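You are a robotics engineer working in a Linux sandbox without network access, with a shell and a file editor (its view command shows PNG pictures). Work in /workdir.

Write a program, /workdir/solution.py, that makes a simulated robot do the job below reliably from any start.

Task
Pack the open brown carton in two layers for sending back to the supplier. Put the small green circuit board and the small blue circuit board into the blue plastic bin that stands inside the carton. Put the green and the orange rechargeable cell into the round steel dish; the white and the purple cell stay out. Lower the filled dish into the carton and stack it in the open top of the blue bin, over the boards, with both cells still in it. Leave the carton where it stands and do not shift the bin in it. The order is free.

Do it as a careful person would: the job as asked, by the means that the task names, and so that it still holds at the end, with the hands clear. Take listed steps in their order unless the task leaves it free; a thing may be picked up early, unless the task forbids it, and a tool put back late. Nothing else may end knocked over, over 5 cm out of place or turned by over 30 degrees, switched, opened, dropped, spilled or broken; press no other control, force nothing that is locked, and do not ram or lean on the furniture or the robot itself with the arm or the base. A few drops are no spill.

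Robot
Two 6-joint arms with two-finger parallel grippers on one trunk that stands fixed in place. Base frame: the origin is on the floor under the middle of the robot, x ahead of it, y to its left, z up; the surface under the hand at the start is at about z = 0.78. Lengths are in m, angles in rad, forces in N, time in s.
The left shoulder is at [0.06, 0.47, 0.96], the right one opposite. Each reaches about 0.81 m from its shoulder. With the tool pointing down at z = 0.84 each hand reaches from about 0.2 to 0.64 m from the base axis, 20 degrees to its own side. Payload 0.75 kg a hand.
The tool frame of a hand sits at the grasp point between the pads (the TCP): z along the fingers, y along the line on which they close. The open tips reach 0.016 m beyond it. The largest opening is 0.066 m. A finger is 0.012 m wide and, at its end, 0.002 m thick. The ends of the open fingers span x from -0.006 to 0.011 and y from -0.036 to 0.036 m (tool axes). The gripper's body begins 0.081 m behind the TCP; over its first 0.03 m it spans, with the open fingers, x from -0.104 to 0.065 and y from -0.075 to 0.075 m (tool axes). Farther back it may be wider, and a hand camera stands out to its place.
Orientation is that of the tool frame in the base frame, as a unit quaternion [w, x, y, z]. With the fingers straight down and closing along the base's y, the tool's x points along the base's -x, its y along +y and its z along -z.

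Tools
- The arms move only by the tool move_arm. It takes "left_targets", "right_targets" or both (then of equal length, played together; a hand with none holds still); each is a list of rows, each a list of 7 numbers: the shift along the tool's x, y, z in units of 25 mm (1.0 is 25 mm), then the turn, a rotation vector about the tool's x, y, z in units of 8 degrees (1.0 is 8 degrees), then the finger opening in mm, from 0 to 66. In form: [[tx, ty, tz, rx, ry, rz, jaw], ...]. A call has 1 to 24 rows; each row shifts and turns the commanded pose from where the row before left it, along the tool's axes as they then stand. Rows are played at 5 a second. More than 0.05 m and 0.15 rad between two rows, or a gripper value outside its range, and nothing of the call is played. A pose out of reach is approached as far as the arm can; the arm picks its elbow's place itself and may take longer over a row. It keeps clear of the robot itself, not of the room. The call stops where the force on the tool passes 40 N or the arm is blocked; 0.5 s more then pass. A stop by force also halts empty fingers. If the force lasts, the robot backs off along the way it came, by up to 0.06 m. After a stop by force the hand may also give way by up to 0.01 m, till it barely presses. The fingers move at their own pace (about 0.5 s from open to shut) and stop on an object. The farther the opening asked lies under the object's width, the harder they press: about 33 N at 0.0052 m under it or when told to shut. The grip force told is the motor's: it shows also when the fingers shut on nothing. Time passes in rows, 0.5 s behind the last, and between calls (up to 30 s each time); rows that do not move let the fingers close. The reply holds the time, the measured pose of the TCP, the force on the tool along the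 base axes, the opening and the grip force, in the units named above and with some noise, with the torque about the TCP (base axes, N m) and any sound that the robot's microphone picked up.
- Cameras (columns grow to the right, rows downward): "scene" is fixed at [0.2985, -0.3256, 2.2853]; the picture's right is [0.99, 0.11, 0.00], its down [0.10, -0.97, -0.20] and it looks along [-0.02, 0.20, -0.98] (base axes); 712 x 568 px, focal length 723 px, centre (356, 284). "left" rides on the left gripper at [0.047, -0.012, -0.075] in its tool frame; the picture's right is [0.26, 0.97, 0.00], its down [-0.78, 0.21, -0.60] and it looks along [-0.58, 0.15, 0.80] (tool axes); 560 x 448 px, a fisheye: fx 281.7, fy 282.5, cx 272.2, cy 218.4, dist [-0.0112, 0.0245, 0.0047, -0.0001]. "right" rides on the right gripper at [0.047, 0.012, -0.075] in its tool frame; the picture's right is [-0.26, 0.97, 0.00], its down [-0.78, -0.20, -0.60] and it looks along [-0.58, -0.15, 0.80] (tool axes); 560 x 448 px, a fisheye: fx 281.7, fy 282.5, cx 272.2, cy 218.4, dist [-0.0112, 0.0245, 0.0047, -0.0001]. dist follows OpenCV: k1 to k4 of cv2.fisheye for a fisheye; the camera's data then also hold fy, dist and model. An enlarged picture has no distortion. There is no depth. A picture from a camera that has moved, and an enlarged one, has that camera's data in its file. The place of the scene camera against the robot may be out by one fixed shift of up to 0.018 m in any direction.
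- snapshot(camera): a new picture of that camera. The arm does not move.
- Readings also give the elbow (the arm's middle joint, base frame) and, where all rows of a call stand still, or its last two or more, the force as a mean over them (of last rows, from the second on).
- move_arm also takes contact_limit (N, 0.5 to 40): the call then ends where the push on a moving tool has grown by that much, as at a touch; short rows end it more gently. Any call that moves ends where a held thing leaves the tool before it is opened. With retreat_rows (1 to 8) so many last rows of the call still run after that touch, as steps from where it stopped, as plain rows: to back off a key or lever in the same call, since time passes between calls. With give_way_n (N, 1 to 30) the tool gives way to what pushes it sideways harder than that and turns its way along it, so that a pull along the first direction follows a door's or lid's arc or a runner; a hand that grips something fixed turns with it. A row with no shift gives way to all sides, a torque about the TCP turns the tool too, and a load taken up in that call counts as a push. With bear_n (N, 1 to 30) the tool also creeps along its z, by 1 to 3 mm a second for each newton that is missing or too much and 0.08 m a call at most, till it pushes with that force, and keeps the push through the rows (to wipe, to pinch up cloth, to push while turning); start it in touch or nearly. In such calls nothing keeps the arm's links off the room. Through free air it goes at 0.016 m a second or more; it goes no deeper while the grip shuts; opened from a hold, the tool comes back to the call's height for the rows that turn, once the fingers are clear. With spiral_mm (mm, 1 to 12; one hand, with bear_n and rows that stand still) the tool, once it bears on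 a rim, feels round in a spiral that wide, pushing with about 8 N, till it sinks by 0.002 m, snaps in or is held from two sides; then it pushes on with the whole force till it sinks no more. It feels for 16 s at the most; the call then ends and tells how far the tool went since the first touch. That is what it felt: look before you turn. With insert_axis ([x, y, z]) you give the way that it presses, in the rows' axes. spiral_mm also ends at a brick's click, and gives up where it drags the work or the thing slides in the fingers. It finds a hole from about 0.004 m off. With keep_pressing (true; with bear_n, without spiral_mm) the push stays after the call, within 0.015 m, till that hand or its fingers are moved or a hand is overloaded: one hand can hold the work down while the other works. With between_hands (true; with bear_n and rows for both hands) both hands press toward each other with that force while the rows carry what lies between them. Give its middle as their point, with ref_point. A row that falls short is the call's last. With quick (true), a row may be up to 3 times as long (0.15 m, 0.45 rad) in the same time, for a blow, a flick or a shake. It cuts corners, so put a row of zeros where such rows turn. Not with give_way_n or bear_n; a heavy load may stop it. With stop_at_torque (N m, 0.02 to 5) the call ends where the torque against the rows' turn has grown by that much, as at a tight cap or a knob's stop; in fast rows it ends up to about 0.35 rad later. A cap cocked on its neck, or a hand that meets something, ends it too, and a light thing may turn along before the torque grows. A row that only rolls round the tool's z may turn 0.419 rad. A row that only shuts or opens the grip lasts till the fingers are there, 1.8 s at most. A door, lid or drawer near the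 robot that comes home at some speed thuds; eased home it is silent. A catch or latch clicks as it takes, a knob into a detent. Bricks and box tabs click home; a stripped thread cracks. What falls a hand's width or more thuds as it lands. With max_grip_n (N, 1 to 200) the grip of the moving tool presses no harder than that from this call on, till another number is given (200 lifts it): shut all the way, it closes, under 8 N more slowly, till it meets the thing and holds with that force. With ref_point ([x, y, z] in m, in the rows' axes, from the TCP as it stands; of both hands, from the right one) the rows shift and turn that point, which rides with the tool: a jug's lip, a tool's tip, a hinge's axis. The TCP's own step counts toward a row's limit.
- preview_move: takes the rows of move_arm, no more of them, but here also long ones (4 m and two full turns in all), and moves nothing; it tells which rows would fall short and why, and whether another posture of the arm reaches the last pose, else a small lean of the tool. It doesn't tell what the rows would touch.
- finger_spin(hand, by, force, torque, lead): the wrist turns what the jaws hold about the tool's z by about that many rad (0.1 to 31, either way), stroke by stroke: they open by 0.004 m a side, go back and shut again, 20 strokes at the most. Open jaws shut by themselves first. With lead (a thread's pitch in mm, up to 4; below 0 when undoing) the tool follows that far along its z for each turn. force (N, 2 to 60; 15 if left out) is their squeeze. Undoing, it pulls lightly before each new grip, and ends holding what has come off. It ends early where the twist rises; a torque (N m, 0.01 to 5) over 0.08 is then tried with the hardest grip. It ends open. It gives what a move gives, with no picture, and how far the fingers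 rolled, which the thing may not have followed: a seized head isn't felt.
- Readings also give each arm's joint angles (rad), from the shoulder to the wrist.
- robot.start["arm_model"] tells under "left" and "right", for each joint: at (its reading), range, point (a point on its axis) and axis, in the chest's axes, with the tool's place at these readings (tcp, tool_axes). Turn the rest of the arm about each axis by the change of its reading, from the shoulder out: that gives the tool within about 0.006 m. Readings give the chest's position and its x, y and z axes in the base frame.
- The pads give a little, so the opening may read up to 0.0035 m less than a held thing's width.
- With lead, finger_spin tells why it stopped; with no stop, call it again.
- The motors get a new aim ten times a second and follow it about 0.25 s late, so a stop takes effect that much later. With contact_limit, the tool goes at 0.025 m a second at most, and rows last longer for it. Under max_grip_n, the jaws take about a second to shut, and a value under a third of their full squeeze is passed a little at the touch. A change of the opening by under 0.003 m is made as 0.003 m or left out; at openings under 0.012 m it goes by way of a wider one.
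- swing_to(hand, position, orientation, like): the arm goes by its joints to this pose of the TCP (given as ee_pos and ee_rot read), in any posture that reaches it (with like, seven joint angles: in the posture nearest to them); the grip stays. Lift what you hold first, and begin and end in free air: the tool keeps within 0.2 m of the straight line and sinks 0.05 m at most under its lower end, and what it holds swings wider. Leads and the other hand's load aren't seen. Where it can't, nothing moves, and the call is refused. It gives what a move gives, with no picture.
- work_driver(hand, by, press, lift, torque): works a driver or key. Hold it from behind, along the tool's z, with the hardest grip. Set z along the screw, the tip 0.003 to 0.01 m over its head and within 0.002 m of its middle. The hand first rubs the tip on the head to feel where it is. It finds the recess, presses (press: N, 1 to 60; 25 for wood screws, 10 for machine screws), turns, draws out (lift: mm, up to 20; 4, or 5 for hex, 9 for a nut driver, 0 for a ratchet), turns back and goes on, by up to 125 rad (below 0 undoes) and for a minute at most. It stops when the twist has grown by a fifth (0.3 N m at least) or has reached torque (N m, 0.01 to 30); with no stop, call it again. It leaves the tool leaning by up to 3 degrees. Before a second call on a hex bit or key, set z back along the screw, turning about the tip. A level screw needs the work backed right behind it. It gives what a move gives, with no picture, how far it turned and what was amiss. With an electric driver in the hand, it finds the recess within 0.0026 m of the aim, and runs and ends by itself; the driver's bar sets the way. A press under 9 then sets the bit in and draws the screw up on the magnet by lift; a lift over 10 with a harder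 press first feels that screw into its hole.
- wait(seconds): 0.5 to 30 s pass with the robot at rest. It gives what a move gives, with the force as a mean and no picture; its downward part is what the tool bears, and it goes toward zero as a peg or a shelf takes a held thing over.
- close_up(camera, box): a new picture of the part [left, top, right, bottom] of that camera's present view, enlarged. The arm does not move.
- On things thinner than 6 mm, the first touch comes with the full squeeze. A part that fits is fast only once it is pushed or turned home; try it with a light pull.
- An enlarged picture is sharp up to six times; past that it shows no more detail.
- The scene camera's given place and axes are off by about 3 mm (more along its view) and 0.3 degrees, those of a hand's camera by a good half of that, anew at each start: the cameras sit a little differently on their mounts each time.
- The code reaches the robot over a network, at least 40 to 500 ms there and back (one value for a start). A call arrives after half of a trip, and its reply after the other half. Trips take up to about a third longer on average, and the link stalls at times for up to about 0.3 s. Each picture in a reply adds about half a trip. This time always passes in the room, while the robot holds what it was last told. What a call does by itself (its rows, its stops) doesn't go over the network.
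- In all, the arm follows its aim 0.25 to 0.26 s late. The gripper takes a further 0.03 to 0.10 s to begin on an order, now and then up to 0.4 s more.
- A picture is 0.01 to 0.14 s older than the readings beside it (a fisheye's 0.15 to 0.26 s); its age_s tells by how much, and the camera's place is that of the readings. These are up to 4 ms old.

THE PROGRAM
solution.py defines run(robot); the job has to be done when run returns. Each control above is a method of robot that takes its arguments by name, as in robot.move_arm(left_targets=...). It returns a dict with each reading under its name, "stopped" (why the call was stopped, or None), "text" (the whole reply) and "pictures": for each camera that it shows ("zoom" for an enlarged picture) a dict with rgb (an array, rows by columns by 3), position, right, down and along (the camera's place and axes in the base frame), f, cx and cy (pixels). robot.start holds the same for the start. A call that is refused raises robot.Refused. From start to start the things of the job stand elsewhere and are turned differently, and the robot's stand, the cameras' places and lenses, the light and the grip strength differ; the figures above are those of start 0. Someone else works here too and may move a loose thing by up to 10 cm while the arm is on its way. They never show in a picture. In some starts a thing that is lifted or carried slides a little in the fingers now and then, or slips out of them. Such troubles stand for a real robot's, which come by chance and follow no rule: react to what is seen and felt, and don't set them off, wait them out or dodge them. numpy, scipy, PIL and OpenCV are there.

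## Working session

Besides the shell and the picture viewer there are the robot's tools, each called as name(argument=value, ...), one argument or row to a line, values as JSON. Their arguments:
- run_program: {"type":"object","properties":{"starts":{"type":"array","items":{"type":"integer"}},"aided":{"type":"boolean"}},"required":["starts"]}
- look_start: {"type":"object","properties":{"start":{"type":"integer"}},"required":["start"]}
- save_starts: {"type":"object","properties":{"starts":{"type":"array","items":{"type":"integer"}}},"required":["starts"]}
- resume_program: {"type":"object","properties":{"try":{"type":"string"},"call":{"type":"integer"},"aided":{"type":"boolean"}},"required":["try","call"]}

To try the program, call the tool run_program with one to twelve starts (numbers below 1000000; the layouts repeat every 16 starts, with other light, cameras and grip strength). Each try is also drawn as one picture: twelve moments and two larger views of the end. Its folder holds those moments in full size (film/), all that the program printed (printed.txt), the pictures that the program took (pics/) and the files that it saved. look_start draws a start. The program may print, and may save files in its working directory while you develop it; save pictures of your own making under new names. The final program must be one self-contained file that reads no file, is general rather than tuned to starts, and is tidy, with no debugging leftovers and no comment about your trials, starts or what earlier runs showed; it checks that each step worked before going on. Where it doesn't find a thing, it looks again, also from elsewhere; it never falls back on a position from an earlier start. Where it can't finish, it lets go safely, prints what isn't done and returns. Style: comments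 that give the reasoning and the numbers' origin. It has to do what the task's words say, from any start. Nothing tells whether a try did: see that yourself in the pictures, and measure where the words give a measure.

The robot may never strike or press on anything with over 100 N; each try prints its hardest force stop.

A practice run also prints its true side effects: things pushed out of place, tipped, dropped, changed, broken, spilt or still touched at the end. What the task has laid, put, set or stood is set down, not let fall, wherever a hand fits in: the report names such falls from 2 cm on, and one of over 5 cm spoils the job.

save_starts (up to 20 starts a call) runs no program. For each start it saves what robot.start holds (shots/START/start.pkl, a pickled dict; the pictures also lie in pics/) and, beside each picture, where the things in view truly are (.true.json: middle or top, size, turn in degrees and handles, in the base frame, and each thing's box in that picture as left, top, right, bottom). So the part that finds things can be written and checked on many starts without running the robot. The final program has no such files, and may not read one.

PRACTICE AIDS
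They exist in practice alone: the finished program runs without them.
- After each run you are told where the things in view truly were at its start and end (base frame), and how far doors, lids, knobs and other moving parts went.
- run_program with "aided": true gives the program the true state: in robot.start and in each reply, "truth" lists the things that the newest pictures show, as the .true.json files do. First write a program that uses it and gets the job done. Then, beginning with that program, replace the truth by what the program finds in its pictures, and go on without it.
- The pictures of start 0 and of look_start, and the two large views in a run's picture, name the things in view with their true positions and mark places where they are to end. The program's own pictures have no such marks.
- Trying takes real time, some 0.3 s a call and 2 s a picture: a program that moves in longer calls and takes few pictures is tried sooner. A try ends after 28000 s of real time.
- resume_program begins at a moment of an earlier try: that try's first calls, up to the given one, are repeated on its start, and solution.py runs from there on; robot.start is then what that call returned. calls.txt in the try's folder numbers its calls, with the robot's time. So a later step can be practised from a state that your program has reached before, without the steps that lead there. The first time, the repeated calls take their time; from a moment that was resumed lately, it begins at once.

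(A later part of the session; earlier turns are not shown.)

```bash
cd /workdir; ls; wc -l parts/* dev/*; cat dev/mk.sh; cat parts/p1.py parts/p2.py
```

```text
__pycache__
dev
parts
pics
runs
shots
solution.py
start0
    90 parts/p1.py
   120 parts/p2.py
   272 parts/p3.py
   129 parts/p4.py
   439 parts/p5.py
    94 parts/p6.py
   207 parts/p7.py
    22 dev/a2.py
    34 dev/a3.py
    29 dev/a5.py
    38 dev/a6.py
    29 dev/a7.py
    42 dev/a8.py
    85 dev/base.py
    20 dev/col.py
    32 dev/e1.py
    36 dev/e2.py
    30 dev/e3.py
    50 dev/e4.py
    32 dev/e5.py
    43 dev/e6.py
    19 dev/e7.py
    47 dev/hook.py
   222 dev/kin.pkl
    25 dev/lib.py
     2 dev/mk.sh
    11 dev/mont.py
    32 dev/t1.py
    28 dev/t2.py
  2259 total
#!/bin/bash
cd /workdir; cat parts/p[0-9]*.py > solution.py; [ "$1" = final ] || cat dev/hook.py $1 >> solution.py; python -m py_compile solution.py; wc -l solution.py
import itertools

import cv2
import numpy as np
from scipy.linalg import block_diag
from scipy.spatial import ConvexHull
from scipy.spatial.transform import Rotation

DEG = np.pi / 180
UP = np.array([0.0, 0.0, 1.0])
DOWN = np.diag([-1.0, 1.0, -1.0])       # the tool's axes with the fingers straight down


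# ---------------------------------------------------------------- poses (4 x 4 matrices)

def turn(vector):
    vector = np.array(vector, float)
    return Rotation.from_rotvec(vector.reshape(-1, 3)).as_matrix().reshape(vector.shape + (3,))


def turn_vector(matrix):
    return Rotation.from_matrix(matrix).as_rotvec()


def pose(position=(0, 0, 0), axes=np.eye(3)):
    """A frame, or a stack of frames where the position or the axes are stacks."""
    position = np.asarray(position, float)
    out = np.zeros(np.broadcast_shapes(position.shape[:-1], axes.shape[:-2]) + (4, 4))
    out[..., :3, :3], out[..., :3, 3], out[..., 3, 3] = axes, position, 1
    return out


def flat_pose(x, y, z, yaw):
    return pose((x, y, z), turn(UP * yaw))


def yaw_of(frame):
    return np.arctan2(frame[1, 0], frame[0, 0])


def place(frame, points):
    """Points given in the frame, in base axes; a stack of frames gives a stack of point sets."""
    origin = frame[:3, 3] if frame.ndim == 2 else frame[..., None, :3, 3]
    return np.asarray(points) @ frame[..., :3, :3].swapaxes(-1, -2) + origin


def inverse(frame):
    return pose(-frame[:3, :3].T @ frame[:3, 3], frame[:3, :3].T)


def shifted(frame, shift):
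    return pose(frame[..., :3, 3] + shift, frame[..., :3, :3])


def nudged(frame, change):
    """The frame shifted by change[:3] and turned about its own origin by change[3:], in base axes."""
    return pose(frame[..., :3, 3] + change[..., :3], turn(change[..., 3:]) @ frame[..., :3, :3])


def change_between(first, second):
    return np.r_[second[:3, 3] - first[:3, 3], turn_vector(second[:3, :3] @ first[:3, :3].T)]


def gap(first, second):
    """How far two frames are apart, in m; a turn counts as the way of a point 5 cm out."""
    return np.linalg.norm(change_between(first, second) * [1, 1, 1, 0.05, 0.05, 0.05])


def unit(vector):
    return vector / (np.linalg.norm(vector, axis=-1, keepdims=True) + 1e-12)


def angle_about(axis, first, second):
    return np.arctan2((np.cross(first, second) * axis).sum(-1), (first * second).sum(-1))


def heading(angle):
    return np.stack([np.cos(angle), np.sin(angle), np.zeros_like(angle)], -1)


def wrapped(angle):
    return (angle + np.pi) % (2 * np.pi) - np.pi


def combinations(*values):
    return np.array(list(itertools.product(*values)), float)


def circle(radius, z, count):
    return radius * heading(np.arange(count) * 2 * np.pi / count) + z * UP


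# ---------------------------------------------------------------- shapes
# Sizes in m, measured on enlarged pictures of the things. Each thing's origin is the middle
# of its foot; a cell's is its centre, with its axis along x.

BENCH = 0.78                                    # height of the bench, from the robot's description
CARTON = np.array([0.125, 0.105, 0.180])        # half length, half width, height
CARD = 0.004                                    # thickness of the carton's walls and floor
BIN = np.array([0.1175, 0.075, 0.125])          # half length and half width at the rim, height
BIN_TOP_INSIDE = np.array([0.105, 0.0715])      # free half sizes at the rim (a ledge takes some length)
BIN_FLOOR_INSIDE = np.array([0.107, 0.064])     # and at the floor: the walls slope
BIN_FLOOR = 0.004
BOARD = np.array([0.045, 0.030, 0.007])         # half length, half width, height of its face on the spacers
RELAY = np.array([0.0222, 0.0116, 0.022])       # middle of the relay's top on the board
RELAY_HALF = np.array([0.0125, 0.0095])
CELL_HALF, CELL_RADIUS = 0.025, 0.007
DISH_RIM, DISH_HEIGHT = 0.075, 0.042            # radius and height of the rim
DISH_FLOOR_RADIUS, DISH_FLOOR = 0.0628, 0.014   # the floor stands this high on the dish's foot
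DISH_FOOT_RADIUS = 0.045
DISH_SEAT = 0.090                               # its foot's height in the bin's frame when it hangs in the bin's top


class Solid:
    """A convex body: it hides what lies behind it, and its outline can be fitted to a picture."""

    def __init__(self, points):
        hull = ConvexHull(points)
        self.points, self.middle = points, points.mean(0)
        self.planes = np.unique(hull.equations.round(9), axis=0)
        self.triangles = points[hull.simplices]
        edges = np.array([(*np.intersect1d(hull.simplices[a], hull.simplices[b]), a, b)
                          for a, near in enumerate(hull.neighbors) for b in near
                          if a < b and hull.equations[a, :3] @ hull.equations[b, :3] < 0.9999])
        self.ends, self.faces = points[edges[:, :2]], hull.equations[edges[:, 2:]]

    def outline(self, eye):
        """The edges between a face that the eye sees and one that it doesn't."""
        facing = self.faces[..., :3] @ eye + self.faces[..., 3] > 0
        return self.ends[facing[:, 0] != facing[:, 1]]

    def hides(self, eye, points, margin):
        """Whether the sight lines to the points pass through the body, grown by the margin."""
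        height = self.planes[:, :3] @ eye + self.planes[:, 3] - margin
        rate = (points - eye) @ self.planes[:, :3].T
        crossing = -height / np.where(np.abs(rate) < 1e-12, 1e-12, rate)
        enter = np.where(rate < 0, crossing, 0.0).max(-1)
        leave = np.where(rate >= 0, crossing, 1.0).min(-1)
        return np.maximum(enter, 0) < np.minimum(leave, 1)


class Line:
    """A curve through the points, such as a rim."""

    def __init__(self, points, closed=True):
        self.middle = points.mean(0)
        self.ends = np.stack([points, np.roll(points, -1, 0)], 1)[:None if closed else -1]

    def outline(self, eye):
        return self.ends


def box(half_x, half_y, low, high):
    return combinations((-half_x, half_x), (-half_y, half_y), (low, high))


def rectangle(half_x, half_y, z):
    return Line(combinations((-half_x, half_x), (-half_y, half_y), (z,))[[0, 1, 3, 2]])


def edge_points(shapes, spacing):
    """Points along all edges of the shapes."""
    points = np.vstack([np.linspace(first, second, int(np.linalg.norm(second - first) / spacing) + 2)
                        for shape in shapes for first, second in shape.ends])
    return np.unique(points.round(5), axis=0)


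def patch(half_x, half_y, middle):
    """Points that cover a level rectangle."""
    return combinations(np.linspace(-half_x, half_x, 9), np.linspace(-half_y, half_y, 5), (0,)) + middle


CARTON_BODY = Solid(box(*CARTON[:2], 0, CARTON[2]))
BIN_RIM = rectangle(*BIN)
BOARD_PLATE = Solid(box(*BOARD[:2], BOARD[2] - 0.0016, BOARD[2]))
BOARD_BODY = Solid(box(*BOARD[:2], 0, BOARD[2]))
RELAY_BODY = Solid(box(*RELAY_HALF, BOARD[2], RELAY[2]) + [RELAY[0], RELAY[1], 0])
TERMINAL_BODY = Solid(combinations((-0.017, 0.014), (-0.027, -0.020), (BOARD[2], 0.0175)))
CELL_BODY = Solid(np.vstack([circle(CELL_RADIUS, z, 12) for z in (-CELL_HALF, CELL_HALF)])[:, [2, 0, 1]])
DISH_RIM_LINE = Line(circle(DISH_RIM - 0.0005, DISH_HEIGHT - 0.0005, 72))
DISH_FLOOR_LINE = Line(circle(DISH_FLOOR_RADIUS, DISH_FLOOR + 0.001, 72))
DISH_BODY = Solid(np.vstack([circle(DISH_RIM, DISH_HEIGHT, 16), circle(DISH_FLOOR_RADIUS, DISH_FLOOR - 0.002, 16),
                             circle(DISH_FOOT_RADIUS, 0, 16)]))

# The hand, in tool axes, from enlarged side views of the gripper; they agree with the robot's description.
TIP = 0.016             # the fingertips reach this far beyond the TCP
PAD_X = 0.004           # the middle of the pads lies this far off the TCP along the tool's x
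# The finger on the +y side, its pad at y = 0. It widens from 11 x 2 mm at the tip to 56 x 27 mm at its root.
FINGER = np.vstack([combinations((PAD_X - wide, PAD_X + wide), (inner, outer), (z,)) for z, wide, inner, outer in
                    ((TIP, 0.0055, 0.0, 0.002), (-0.030, 0.020, 0.003, 0.023), (-0.052, 0.028, 0.005, 0.027),
                     (-0.072, 0.022, 0.005, 0.027))])
FINGERS = {side: Solid(FINGER * [1, side, 1]) for side in (-1, 1)}
# Its outline near the tip, as the hand's camera sees it.
FINGER_OUTLINE = np.array([(-0.0149, 0.0037, -0.0218), (-0.0012, 0, TIP), (0.009, 0, TIP), (0.0152, 0.0161, -0.017)])
HAND_BODY = [Solid(points) for points in (
    combinations((-0.018, 0.018), (-0.075, 0.075), (-0.072, -0.100)),           # the fingers' rail
    combinations((-0.040, 0.032), (-0.045, 0.045), (-0.085, -0.105)),           # and its back
    combinations((0.020, 0.065), (-0.024, 0.024), (-0.070, -0.098)),            # the camera
    combinations((-0.042, 0.022), (-0.030, 0.030), (-0.100, -0.225)),           # the wrist
    combinations((-0.070, -0.030), (-0.020, 0.020), (-0.112, -0.135)),          # a bracket, and the block on it
    np.array([(x, y, z) for y in (-0.023, 0.023)
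              for x, z in ((-0.106, -0.094), (-0.117, -0.116), (-0.075, -0.136), (-0.064, -0.113))]))]
HAND_POINTS = edge_points(HAND_BODY, 0.012)
FINGER_POINTS = edge_points([FINGERS[1]], 0.012)


def finger_points(opening):
    """Points on both fingers' edges; a stack of openings gives a stack of them."""
    one = FINGER_POINTS + np.asarray(opening)[..., None, None] * [0, 0.5, 0]
    return np.concatenate([one, one * [1, -1, 1]], -2)
```

```bash
cd /workdir; cat parts/p3.py parts/p4.py
```

```text
# ---------------------------------------------------------------- pictures

# Per colour: the range of its hue in degrees, and a mix of red, green and blue that is high on it.
# The things' hues are 25 (carton, cell), 125 to 140 (cell, board) and 222 (bin, board); the purple
# cell's is 264.
COLOURS = {"orange": (14, 44, (1.0, 0.0, -1.0)), "green": (95, 175, (-0.6, 1.0, -0.4)),
           "blue": (195, 245, (-0.7, -0.3, 1.0))}


def white_gains(rgb):
    """Gains that take out a camera's colour cast: the brightest greyish pixels are the white bench."""
    pixels = rgb.reshape(-1, 3).astype(np.float32)
    high, low = pixels.max(1), pixels.min(1)
    pixels = pixels[(high < 250) & (high > 40) & (high - low < 0.25 * high)]
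    if len(pixels) < 1000:
        return np.ones(3, np.float32)
    pixels = pixels[pixels.sum(1) >= np.percentile(pixels.sum(1), 60)]
    return 1 / np.median(pixels / pixels.mean(1, keepdims=True), 0)


class View:
    """A picture with its camera. `frame` is where the camera is taken to be; a fit may correct it."""

    def __init__(self, picture, gains):
        axes = np.array([picture["right"], picture["down"], picture["along"]], float).T
        self.frame = pose(picture["position"], turn(turn_vector(axes)))
        self.focal = np.array([picture["f"], picture.get("fy", picture["f"])])
        self.centre = np.array([picture["cx"], picture["cy"]])
        self.dist = picture.get("dist") if picture.get("model") == "fisheye" else None
        self.rgb = cv2.GaussianBlur(picture["rgb"].astype(np.float32) * gains.astype(np.float32), (0, 0), 0.7)
        self.size = np.array(self.rgb.shape[1::-1])
        self.hsv = cv2.cvtColor(self.rgb / 255, cv2.COLOR_RGB2HSV)
        self.blind = np.zeros(self.rgb.shape[:2], np.float32)      # 1 where the hand or its load is in the way

    def pixels(self, points, frame=None):
        local = place(inverse(self.frame if frame is None else frame), points)
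        if self.dist is None:
            return self.centre + self.focal * local[..., :2] / np.maximum(local[..., 2:], 1e-3)
        off = np.linalg.norm(local[..., :2], axis=-1, keepdims=True) + 1e-12
        angle = np.minimum(np.arctan2(off, local[..., 2:]), 1.6)
        bent = angle * (1 + sum(k * angle ** (2 * i + 2) for i, k in enumerate(self.dist)))
        return self.centre + self.focal * local[..., :2] * bent / off

    def sample(self, image, pixels, outside=0.0):
        pixels = np.asarray(pixels, np.float32)
        if pixels.ndim == 2:
            return self.sample(image, pixels[:, None], outside)[:, 0]
        return cv2.remap(image, pixels[..., 0], pixels[..., 1], cv2.INTER_LINEAR, borderValue=(outside,) * 3)

    def free(self, pixels):
        return self.sample(self.blind, pixels, 1.0) < 0.01

    def cover(self, solid, frame, grow):
        """Mark the body as in the way, and `grow` pixels around it. Its edges are curved in a fisheye."""
        sides = np.linspace(solid.triangles, np.roll(solid.triangles, -1, 1), 6, axis=2)
        for outline in self.pixels(place(frame, sides.reshape(len(sides), -1, 3))).astype(np.int32):
            cv2.fillPoly(self.blind, [outline], 1.0)
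            cv2.polylines(self.blind, [outline], True, 1.0, 2 * grow)

    def mask(self, colour, least=0.2):
        """1 where the picture has that colour. Dark pixels need more saturation: theirs is mostly grain."""
        low, high, _ = COLOURS[colour]
        hue, saturation, value = cv2.split(self.hsv)
        return ((hue > low) & (hue < high) & (saturation * value > least * value + 0.012)).astype(np.float32)


class Part:
    """An outline to be fitted: a shape, its colour (None: any sharp line), and a test for what is in sight."""

    def __init__(self, shape, colour, in_sight=None):
        self.shape, self.colour, self.in_sight = shape, colour, in_sight


def outline_samples(view, camera, part, frame):
    """Points about 7 pixels apart on the part's outline, their pixels and the outward normals there."""
    eye = place(inverse(frame), camera[:3, 3])
    ends = part.shape.outline(eye)
    along = ends[:, 1] - ends[:, 0]
    lengths = np.linalg.norm(along, axis=1)
    spacing = 7 * max(np.linalg.norm(eye - part.shape.middle), 0.05) / view.focal[0]
    marks = np.arange(spacing / 2, lengths.sum(), max(spacing, lengths.sum() / 300))
    edge = np.searchsorted(np.cumsum(lengths), marks)
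    points = ends[edge, 1] - unit(along[edge]) * (np.cumsum(lengths)[edge] - marks)[:, None]
    world = place(frame, points)
    pixels = view.pixels(world, camera)
    tangent = unit(view.pixels(place(frame, points + 1e-4 * unit(along[edge])), camera) - pixels)
    normals = tangent[:, ::-1] * [1, -1]
    inward = view.pixels(place(frame, points + 1e-4 * unit(part.shape.middle - points)), camera) - pixels
    normals *= -np.sign((normals * inward).sum(1, keepdims=True))
    seen = (pixels > 3).all(1) & (pixels < view.size - 4).all(1) & view.free(pixels)
    if part.in_sight is not None:
        seen &= part.in_sight(camera[:3, 3], world, frame)
    return points[seen], pixels[seen], normals[seen]


def edge_offsets(view, colour, pixels, normals, reach):
    """How far out along each normal the picture has its edge, in pixels; NaN where it has none."""
    steps = np.arange(-reach - 4, reach + 5)
    lines = pixels[:, None] + steps[:, None] * normals[:, None]
    sideways = normals[:, None, ::-1] * [1, -1]
    rgb = sum(view.sample(view.rgb, lines + s * sideways) for s in (-1.5, 0, 1.5)) / 3
    free = view.free(lines)
    count = 2 * reach + 1

    def at(values, shift):
        return values[:, 4 + shift:4 + shift + count]

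    if colour is None:
        # Polished steel has no colour of its own: take the steepest change of brightness, of either sign.
        level = np.log(rgb.mean(-1) + 20)
        slope = np.abs(np.gradient(level, axis=1))
        strength = (at(slope, -1) + at(slope, 0) + at(slope, 1)) / 3
        usable = strength > 0.025
        strength = np.sqrt(strength)
    elif colour == "dark":
        level = rgb.mean(-1)
        strength = np.maximum(at(level, 1) - at(level, -1), 0)
        usable = (strength > 6) & (at(level, 3) > 1.5 * at(level, -3))
    else:
        level = rgb @ np.array(COLOURS[colour][2], np.float32)
        inside = view.sample(view.mask(colour, 0.12), lines)
        strength = np.maximum(at(level, -1) - at(level, 1), 0)
        usable = (at(inside, -3) + at(inside, -2) > 1.2) & (strength > 2.5) & (
            at(level, 3) + at(level, 4) < 0.5 * (at(level, -3) + at(level, -2)))
    usable &= at(free, -4) & at(free, 4)
    score = strength * usable * np.exp(-0.5 * (np.arange(-reach, reach + 1) / (0.8 * reach)) ** 2)
    rows, best = np.arange(len(pixels)), np.clip(score.argmax(1), 1, count - 2)
    before, peak, after = (strength[rows, best + s] for s in (-1, 0, 1))
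    fine = np.clip(0.5 * (before - after) / np.minimum(before - 2 * peak + after, -1e-6), -1, 1)
    return np.where(score.max(1) > 0, best - reach + fine, np.nan)


class Fit:
    """Fit outlines to a picture.

    build(x) gives the camera's frame and one frame a part; x has the mean 0 and the given spread
    (standard deviations or a covariance) beforehand. The edges are sought first as far off as
    `reach` (an angle), then ever nearer. Afterwards x, cov, camera and frames hold the result, and
    for each part `shown` the number of outline points in sight and `found` the share with an edge
    (`share` is that of all parts together).
    """

    def __init__(self, view, parts, build, spread, reach, start=None):
        spread = np.asarray(spread, float)
        prior = np.linalg.inv(spread) if spread.ndim == 2 else np.diag(spread ** -2)
        x = np.zeros(len(prior)) if start is None else np.array(start, float)
        widest = max(reach * view.focal[0], 4)
        self.cov = np.linalg.inv(prior)
        for pixels in [widest] + [max(widest * 0.6 ** i, 4) for i in range(int(np.log(widest / 4) / 0.51) + 3)]:
            marks = self._marks(view, parts, build(x), int(pixels))
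            weights = np.concatenate([mark[3] for mark in marks])
            if len(weights) == 0:
                break
            misses = self._misses(view, marks, build(x))
            rates = np.array([self._misses(view, marks, build(x + 1e-5 * step)) - misses
                              for step in np.eye(len(x))]).T / 1e-5
            move = np.zeros(len(x))
            for scale in (0.6, 0.4, 0.3, 0.25):     # edges of other things count less and less
                robust = weights / (1 + ((misses + rates @ move) / (scale * pixels)) ** 2) ** 2
                self.cov = np.linalg.inv(prior + rates.T @ (rates * robust[:, None]))
                move = -self.cov @ (prior @ x + rates.T @ (robust * misses))
            x = x + move
        self.x, (self.camera, self.frames) = x, build(x)
        self.shown, self.found = [], []
        for part, frame in zip(parts, self.frames):
            _, pixels, normals = outline_samples(view, self.camera, part, frame)
            close = np.abs(edge_offsets(view, part.colour, pixels, normals, 4)) < 2 if len(pixels) else [False]
            self.shown.append(len(pixels))
            self.found.append(float(np.mean(close)))
        self.share = np.dot(self.shown, self.found) / max(sum(self.shown), 1)

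    @staticmethod
    def _marks(view, parts, built, reach):
        camera, frames = built
        marks = []
        for part, frame in zip(parts, frames):
            points, pixels, normals = outline_samples(view, camera, part, frame)
            offsets = edge_offsets(view, part.colour, pixels, normals, reach) if len(points) else np.zeros(0)
            has = np.isfinite(offsets)
            # An edge is good to 0.7 pixels and a shape to 0.4 mm. Neighbours err alike, so a part
            # counts as 20 separate readings at the most.
            distance = np.linalg.norm(place(frame, points[has]) - camera[:3, 3], axis=1)
            weights = min(1, 20 / max(has.sum(), 1)) / (0.7 ** 2 + (0.0004 * view.focal[0] / distance) ** 2)
            marks.append((points[has], pixels[has] + offsets[has, None] * normals[has], normals[has], weights))
        return marks

    @staticmethod
    def _misses(view, marks, built):
        camera, frames = built
        return np.concatenate([((view.pixels(place(frame, points), camera) - edges) * normals).sum(1)
                               for (points, edges, normals, _), frame in zip(marks, frames)])


def through_opening(eye, points, frame, z, inside):
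    """Whether the sight lines to points below a rim, z above the frame, pass it where inside(x, y) holds."""
    eye, points = place(inverse(frame), eye), place(inverse(frame), points)
    share = np.clip((z - points[..., 2:]) / np.maximum(eye[2] - points[..., 2:], 1e-6), 0, 1)
    crossing = points + share * (eye - points)
    return inside(crossing[..., 0], crossing[..., 1]) | (points[..., 2] > z) | (eye[2] < z)


def seen_in_box(eye, points, frame, half_x, half_y, z):
    return through_opening(eye, points, frame, z, lambda x, y: (np.abs(x) < half_x - 0.002) & (np.abs(y) < half_y - 0.002))


def seen_in_dish(eye, points, dish):
    return through_opening(eye, points, dish, DISH_HEIGHT, lambda x, y: np.hypot(x, y) < DISH_RIM - 0.003)


def hidden_by(solids, frame, eye, points, margin=0.002):
    """Whether any of the solids, standing at the frame, is between the eye and each point."""
    back = inverse(frame)
    return np.any([solid.hides(place(back, eye), place(back, points), margin) for solid in solids], 0)


GRID = 0.0025


class Surface:
    """A level area as a picture shows it, laid out on a grid: here patterns are sought."""

    def __init__(self, view, frame, half, in_sight):
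        self.view, self.frame, self.in_sight = view, frame, in_sight
        self.grid = np.stack(np.meshgrid(*(np.arange(-h, h, GRID) for h in half), 0.0, indexing="ij"), -1)[:, :, 0]

    def layer(self, image, z):
        """The image as it lies z above the area, and where that is in sight."""
        points = place(self.frame, self.grid + z * UP)
        pixels = self.view.pixels(points)
        return self.view.sample(image, pixels), self.view.free(pixels) & self.in_sight(self.view.frame[:3, 3], points)

    @staticmethod
    def mean_over(layer, points, weights=1.0):
        """For each grid point, the layer's mean over the points laid around it."""
        cells = np.rint(points[:, :2] / GRID).astype(int)
        reach = np.abs(cells).max()
        kernel = np.zeros((2 * reach + 1,) * 2, np.float32)
        np.add.at(kernel, tuple((cells + reach).T), weights / len(points))
        return cv2.filter2D(layer.astype(np.float32), -1, kernel, borderType=cv2.BORDER_CONSTANT)

    def colour_match(self, pattern, yaws):
        """A pattern lists (points, colour, whether they have it); the score is the product of the shares that agree."""
        scores = np.ones((len(yaws),) + self.grid.shape[:2], np.float32)
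        for points, colour, has in pattern:
            mask, seen = self.layer(self.view.mask(colour, 0.14), points[0, 2])
            agrees = np.where(seen, mask if has else 1 - mask, 0.4 if has else 0.7)     # what is hidden may agree
            for score, yaw in zip(scores, yaws):
                score *= self.mean_over(agrees, points @ turn(UP * yaw).T)
        return scores.max(0), yaws[scores.argmax(0)]

    def ring_match(self, rings):
        """For rings (radius, z): how well the picture's edges run along them, whichever side is brighter."""
        score = 0
        for radius, z in rings:
            level, seen = self.layer(np.log(self.view.rgb.mean(-1) + 20), z)
            along_x, along_y = np.gradient(level)
            # Squaring doubles an edge's angle, which makes both signs alike; faint edges count less.
            edges = seen * (along_x + 1j * along_y) ** 2 / (along_x ** 2 + along_y ** 2 + 0.02 ** 2)
            points = circle(radius, 0, 180)
            doubled = ((points[:, 0] + 1j * points[:, 1]) / radius) ** 2
            score += self.mean_over(edges.real, points, doubled.real) + self.mean_over(edges.imag, points, doubled.imag)
        return score / len(rings), np.zeros_like(score)

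    def best_places(self, scores, yaws, least, z):
        """The frames at the three best scores that are at least 2 cm apart."""
        places = []
        while len(places) < 3 and scores.max() > least:
            best = np.unravel_index(scores.argmax(), scores.shape)
            places.append(self.frame @ flat_pose(*self.grid[best][:2], z, yaws[best]))
            scores = scores * (np.linalg.norm(self.grid - self.grid[best], axis=-1) > 0.02)
        return places


# ---------------------------------------------------------------- the arms
# The six joints, in the order used here: base, shoulder, elbow, forearm roll, wrist pitch, wrist roll.

# Friction lets a joint rest this far short of its aim, whichever way it went (commanded against read angles).
DEAD_BAND = np.array([0.15, 0.7, 0.4, 0.1, 0.1, 0.1]) * DEG
# The angles that plans keep to. They lie inside the joints' ranges, and away from the stretched elbow
# and the straight wrist, where the joints swing widely for small moves. The elbow's upper end keeps
# the hand off the arm's own base.
LOWEST = np.array([-np.pi, -2.6, 0.55, -1.3, 0.35, -2.8])
HIGHEST = np.array([np.pi, -0.2, 2.5, 1.3, 2.1, 2.8])


class Arm:
    """One arm. `read` is the tool's pose by the motors, `tool` its true pose as far as that is known."""

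    def __init__(self, robot, side, errors):
        self.robot, self.side = robot, side
        model = robot.start["arm_model"][side]
        shoulder, elbow, wrist = np.array(model["point"])[[1, 3, 5]]
        self.shoulder = place(pose(robot.start["chest position"], np.array(robot.start["chest axes"]).T), shoulder)
        self.upper, self.fore, self.hand = np.linalg.norm([elbow - shoulder, wrist - elbow, model["tcp"] - wrist], axis=1)
        self.errors = errors            # the six joints' offsets, then the shift and turn that they leave unexplained
        self.mount = None               # how the camera sits off its nominal place, once measured
        self.play = np.zeros(6)         # how far each joint's aim is ahead of it
        self.jaw = 0.066                # the opening that is asked for
        self.load = None                # the thing in the hand,
        self.held = None                # its frame in the tool's,
        self.width = None               # and the opening at which it was gripped
        self.note(robot.start)
        self.last_look = self.read

    def note(self, reply):
        w, x, y, z = reply[self.side + "_ee_rot"]
        self.read = pose(reply[self.side + "_ee_pos"], Rotation.from_quat([x, y, z, w]).as_matrix())
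        self.opening = reply[self.side + "_opening"]

    def linkage(self, tool):
        """The joints' angles for a pose (or a stack of them), elbow up, and the tool's shift and turn per joint."""
        tcp, along = tool[..., :3, 3], tool[..., :3, 2]
        wrist = tcp - self.hand * along
        out = wrist - self.shoulder
        span = np.linalg.norm(out, axis=-1)
        bearing = np.arctan2(out[..., 1], out[..., 0])
        across = heading(bearing + np.pi / 2)
        rise = np.arctan2(out[..., 2], np.hypot(out[..., 0], out[..., 1])) + np.arccos(np.clip(
            (self.upper ** 2 + span ** 2 - self.fore ** 2) / (2 * self.upper * span), -1, 1))
        upper = np.cos(rise)[..., None] * heading(bearing) + np.sin(rise)[..., None] * UP
        elbow = self.shoulder + self.upper * upper
        fore = unit(wrist - elbow)
        hinge = unit(np.cross(fore, along))
        angles = np.stack([bearing, -rise, angle_about(across, upper, fore), angle_about(fore, across, hinge),
                           angle_about(hinge, fore, along), angle_about(along, hinge, tool[..., :3, 1])], -1)
        axes = np.stack(np.broadcast_arrays(UP, across, across, fore, hinge, along), -2)
        pivots = np.stack(np.broadcast_arrays(self.shoulder, self.shoulder, elbow, wrist, wrist, wrist), -2)
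        return angles, np.concatenate([np.cross(axes, tcp[..., None, :] - pivots), axes], -1).swapaxes(-1, -2)

    def error_at(self, read):
        return self.linkage(read)[1] @ self.errors[:6] + self.errors[6:]

    @property
    def tool(self):
        return nudged(self.read, self.error_at(self.read))

    def reading_for(self, tool):
        read = tool
        for _ in range(3):
            read = nudged(tool, -self.error_at(read))
        return read

    def strain(self, tools):
        """How far the poses take the worst joint beyond the angles that plans keep to; below 0 within them."""
        angles = self.linkage(self.reading_for(tools))[0]
        return np.maximum(LOWEST - angles, angles - HIGHEST)[..., 1:].max(-1)

    def within_reach(self, path):
        """The poses, each leant towards the shoulder as little as it takes to keep the elbow bent."""
        away = np.cross(UP, unit((self.shoulder - path[:, :3, 3]) * [1, 1, 0]))
        leans = np.arange(0, 30)[:, None, None] * DEG * np.c_[0 * away, away]
        options = nudged(path, leans)
        bent = self.linkage(self.reading_for(options))[0][..., 2] >= LOWEST[2] - 0.05
        return options[bent.argmax(0), np.arange(len(path))]

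    def between(self, first, second, step):
        """Poses along the straight way. The yaw is counted from the arm's bearing, so the wrist never winds up."""
        ends = []
        for tool in (first, second):
            bearing = self.linkage(tool)[0][0]
            lean = np.cross(-UP, tool[:3, 2])
            lean = unit(lean) * np.arctan2(np.linalg.norm(lean), -tool[2, 2])
            ends.append(np.r_[tool[:3, 3], lean, bearing + wrapped(yaw_of(turn(-lean) @ tool[:3, :3] @ DOWN) - bearing)])
        way = ends[1] - ends[0]
        count = int(np.ceil(max(np.linalg.norm(way[:3]), 0.22 * np.linalg.norm(way[3:]), 1e-6) / step))
        mixed = ends[0] + np.arange(1, count + 1)[:, None] / count * way
        return pose(mixed[:, :3], turn(mixed[:, 3:6]) @ turn(mixed[:, 6:] * UP) @ DOWN)

    def follow(self, path, **options):
        """Go through the true poses, each joint aimed ahead by its dead band. Gives why it stopped, or None."""
        path = np.concatenate([self.read[None], self.reading_for(path)])
        angles, rates = self.linkage(path)
        plays = [self.play]
        for moved in wrapped(np.diff(angles, axis=0)):
            # A joint is swung through its band only for a real move, not for one as small as the arm's scatter.
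            plays.append(np.clip(plays[-1] + 5 * moved, -DEAD_BAND, DEAD_BAND))
        aims = nudged(path, (rates @ np.array(plays)[..., None])[..., 0])
        rows = []
        for first, second in zip(aims, aims[1:]):
            step = change_between(np.eye(4), inverse(first) @ second)
            parts = int(max(np.linalg.norm(step[:3]) / 0.048, np.linalg.norm(step[3:]) / 0.145)) + 1    # a row's limits
            rows += [np.r_[turn(-step[3:] * i / parts) @ step[:3] / 0.025, step[3:] / (8 * DEG)] / parts for i in range(parts)]
        stopped = self.send(rows + [np.zeros(6)], **options)
        behind = wrapped(angles[-1] - self.linkage(self.read)[0])
        self.play = np.zeros(6) if stopped else np.clip(plays[-1] + behind, -DEAD_BAND, DEAD_BAND)
        return stopped

    def send(self, rows, **options):
        for at in range(0, len(rows), 24):
            targets = [[*map(float, row), 1000 * float(self.jaw)] for row in rows[at:at + 24]]
            reply = self.robot.move_arm(**{self.side + "_targets": targets}, **options)
            self.note(reply)
            if reply["stopped"]:
                return reply["stopped"]
        return None

    def set_jaw(self, opening):
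        """Open or shut the fingers with the arm at rest; they take up to a second."""
        self.jaw = opening
        self.send([np.zeros(6)] * 4)
```

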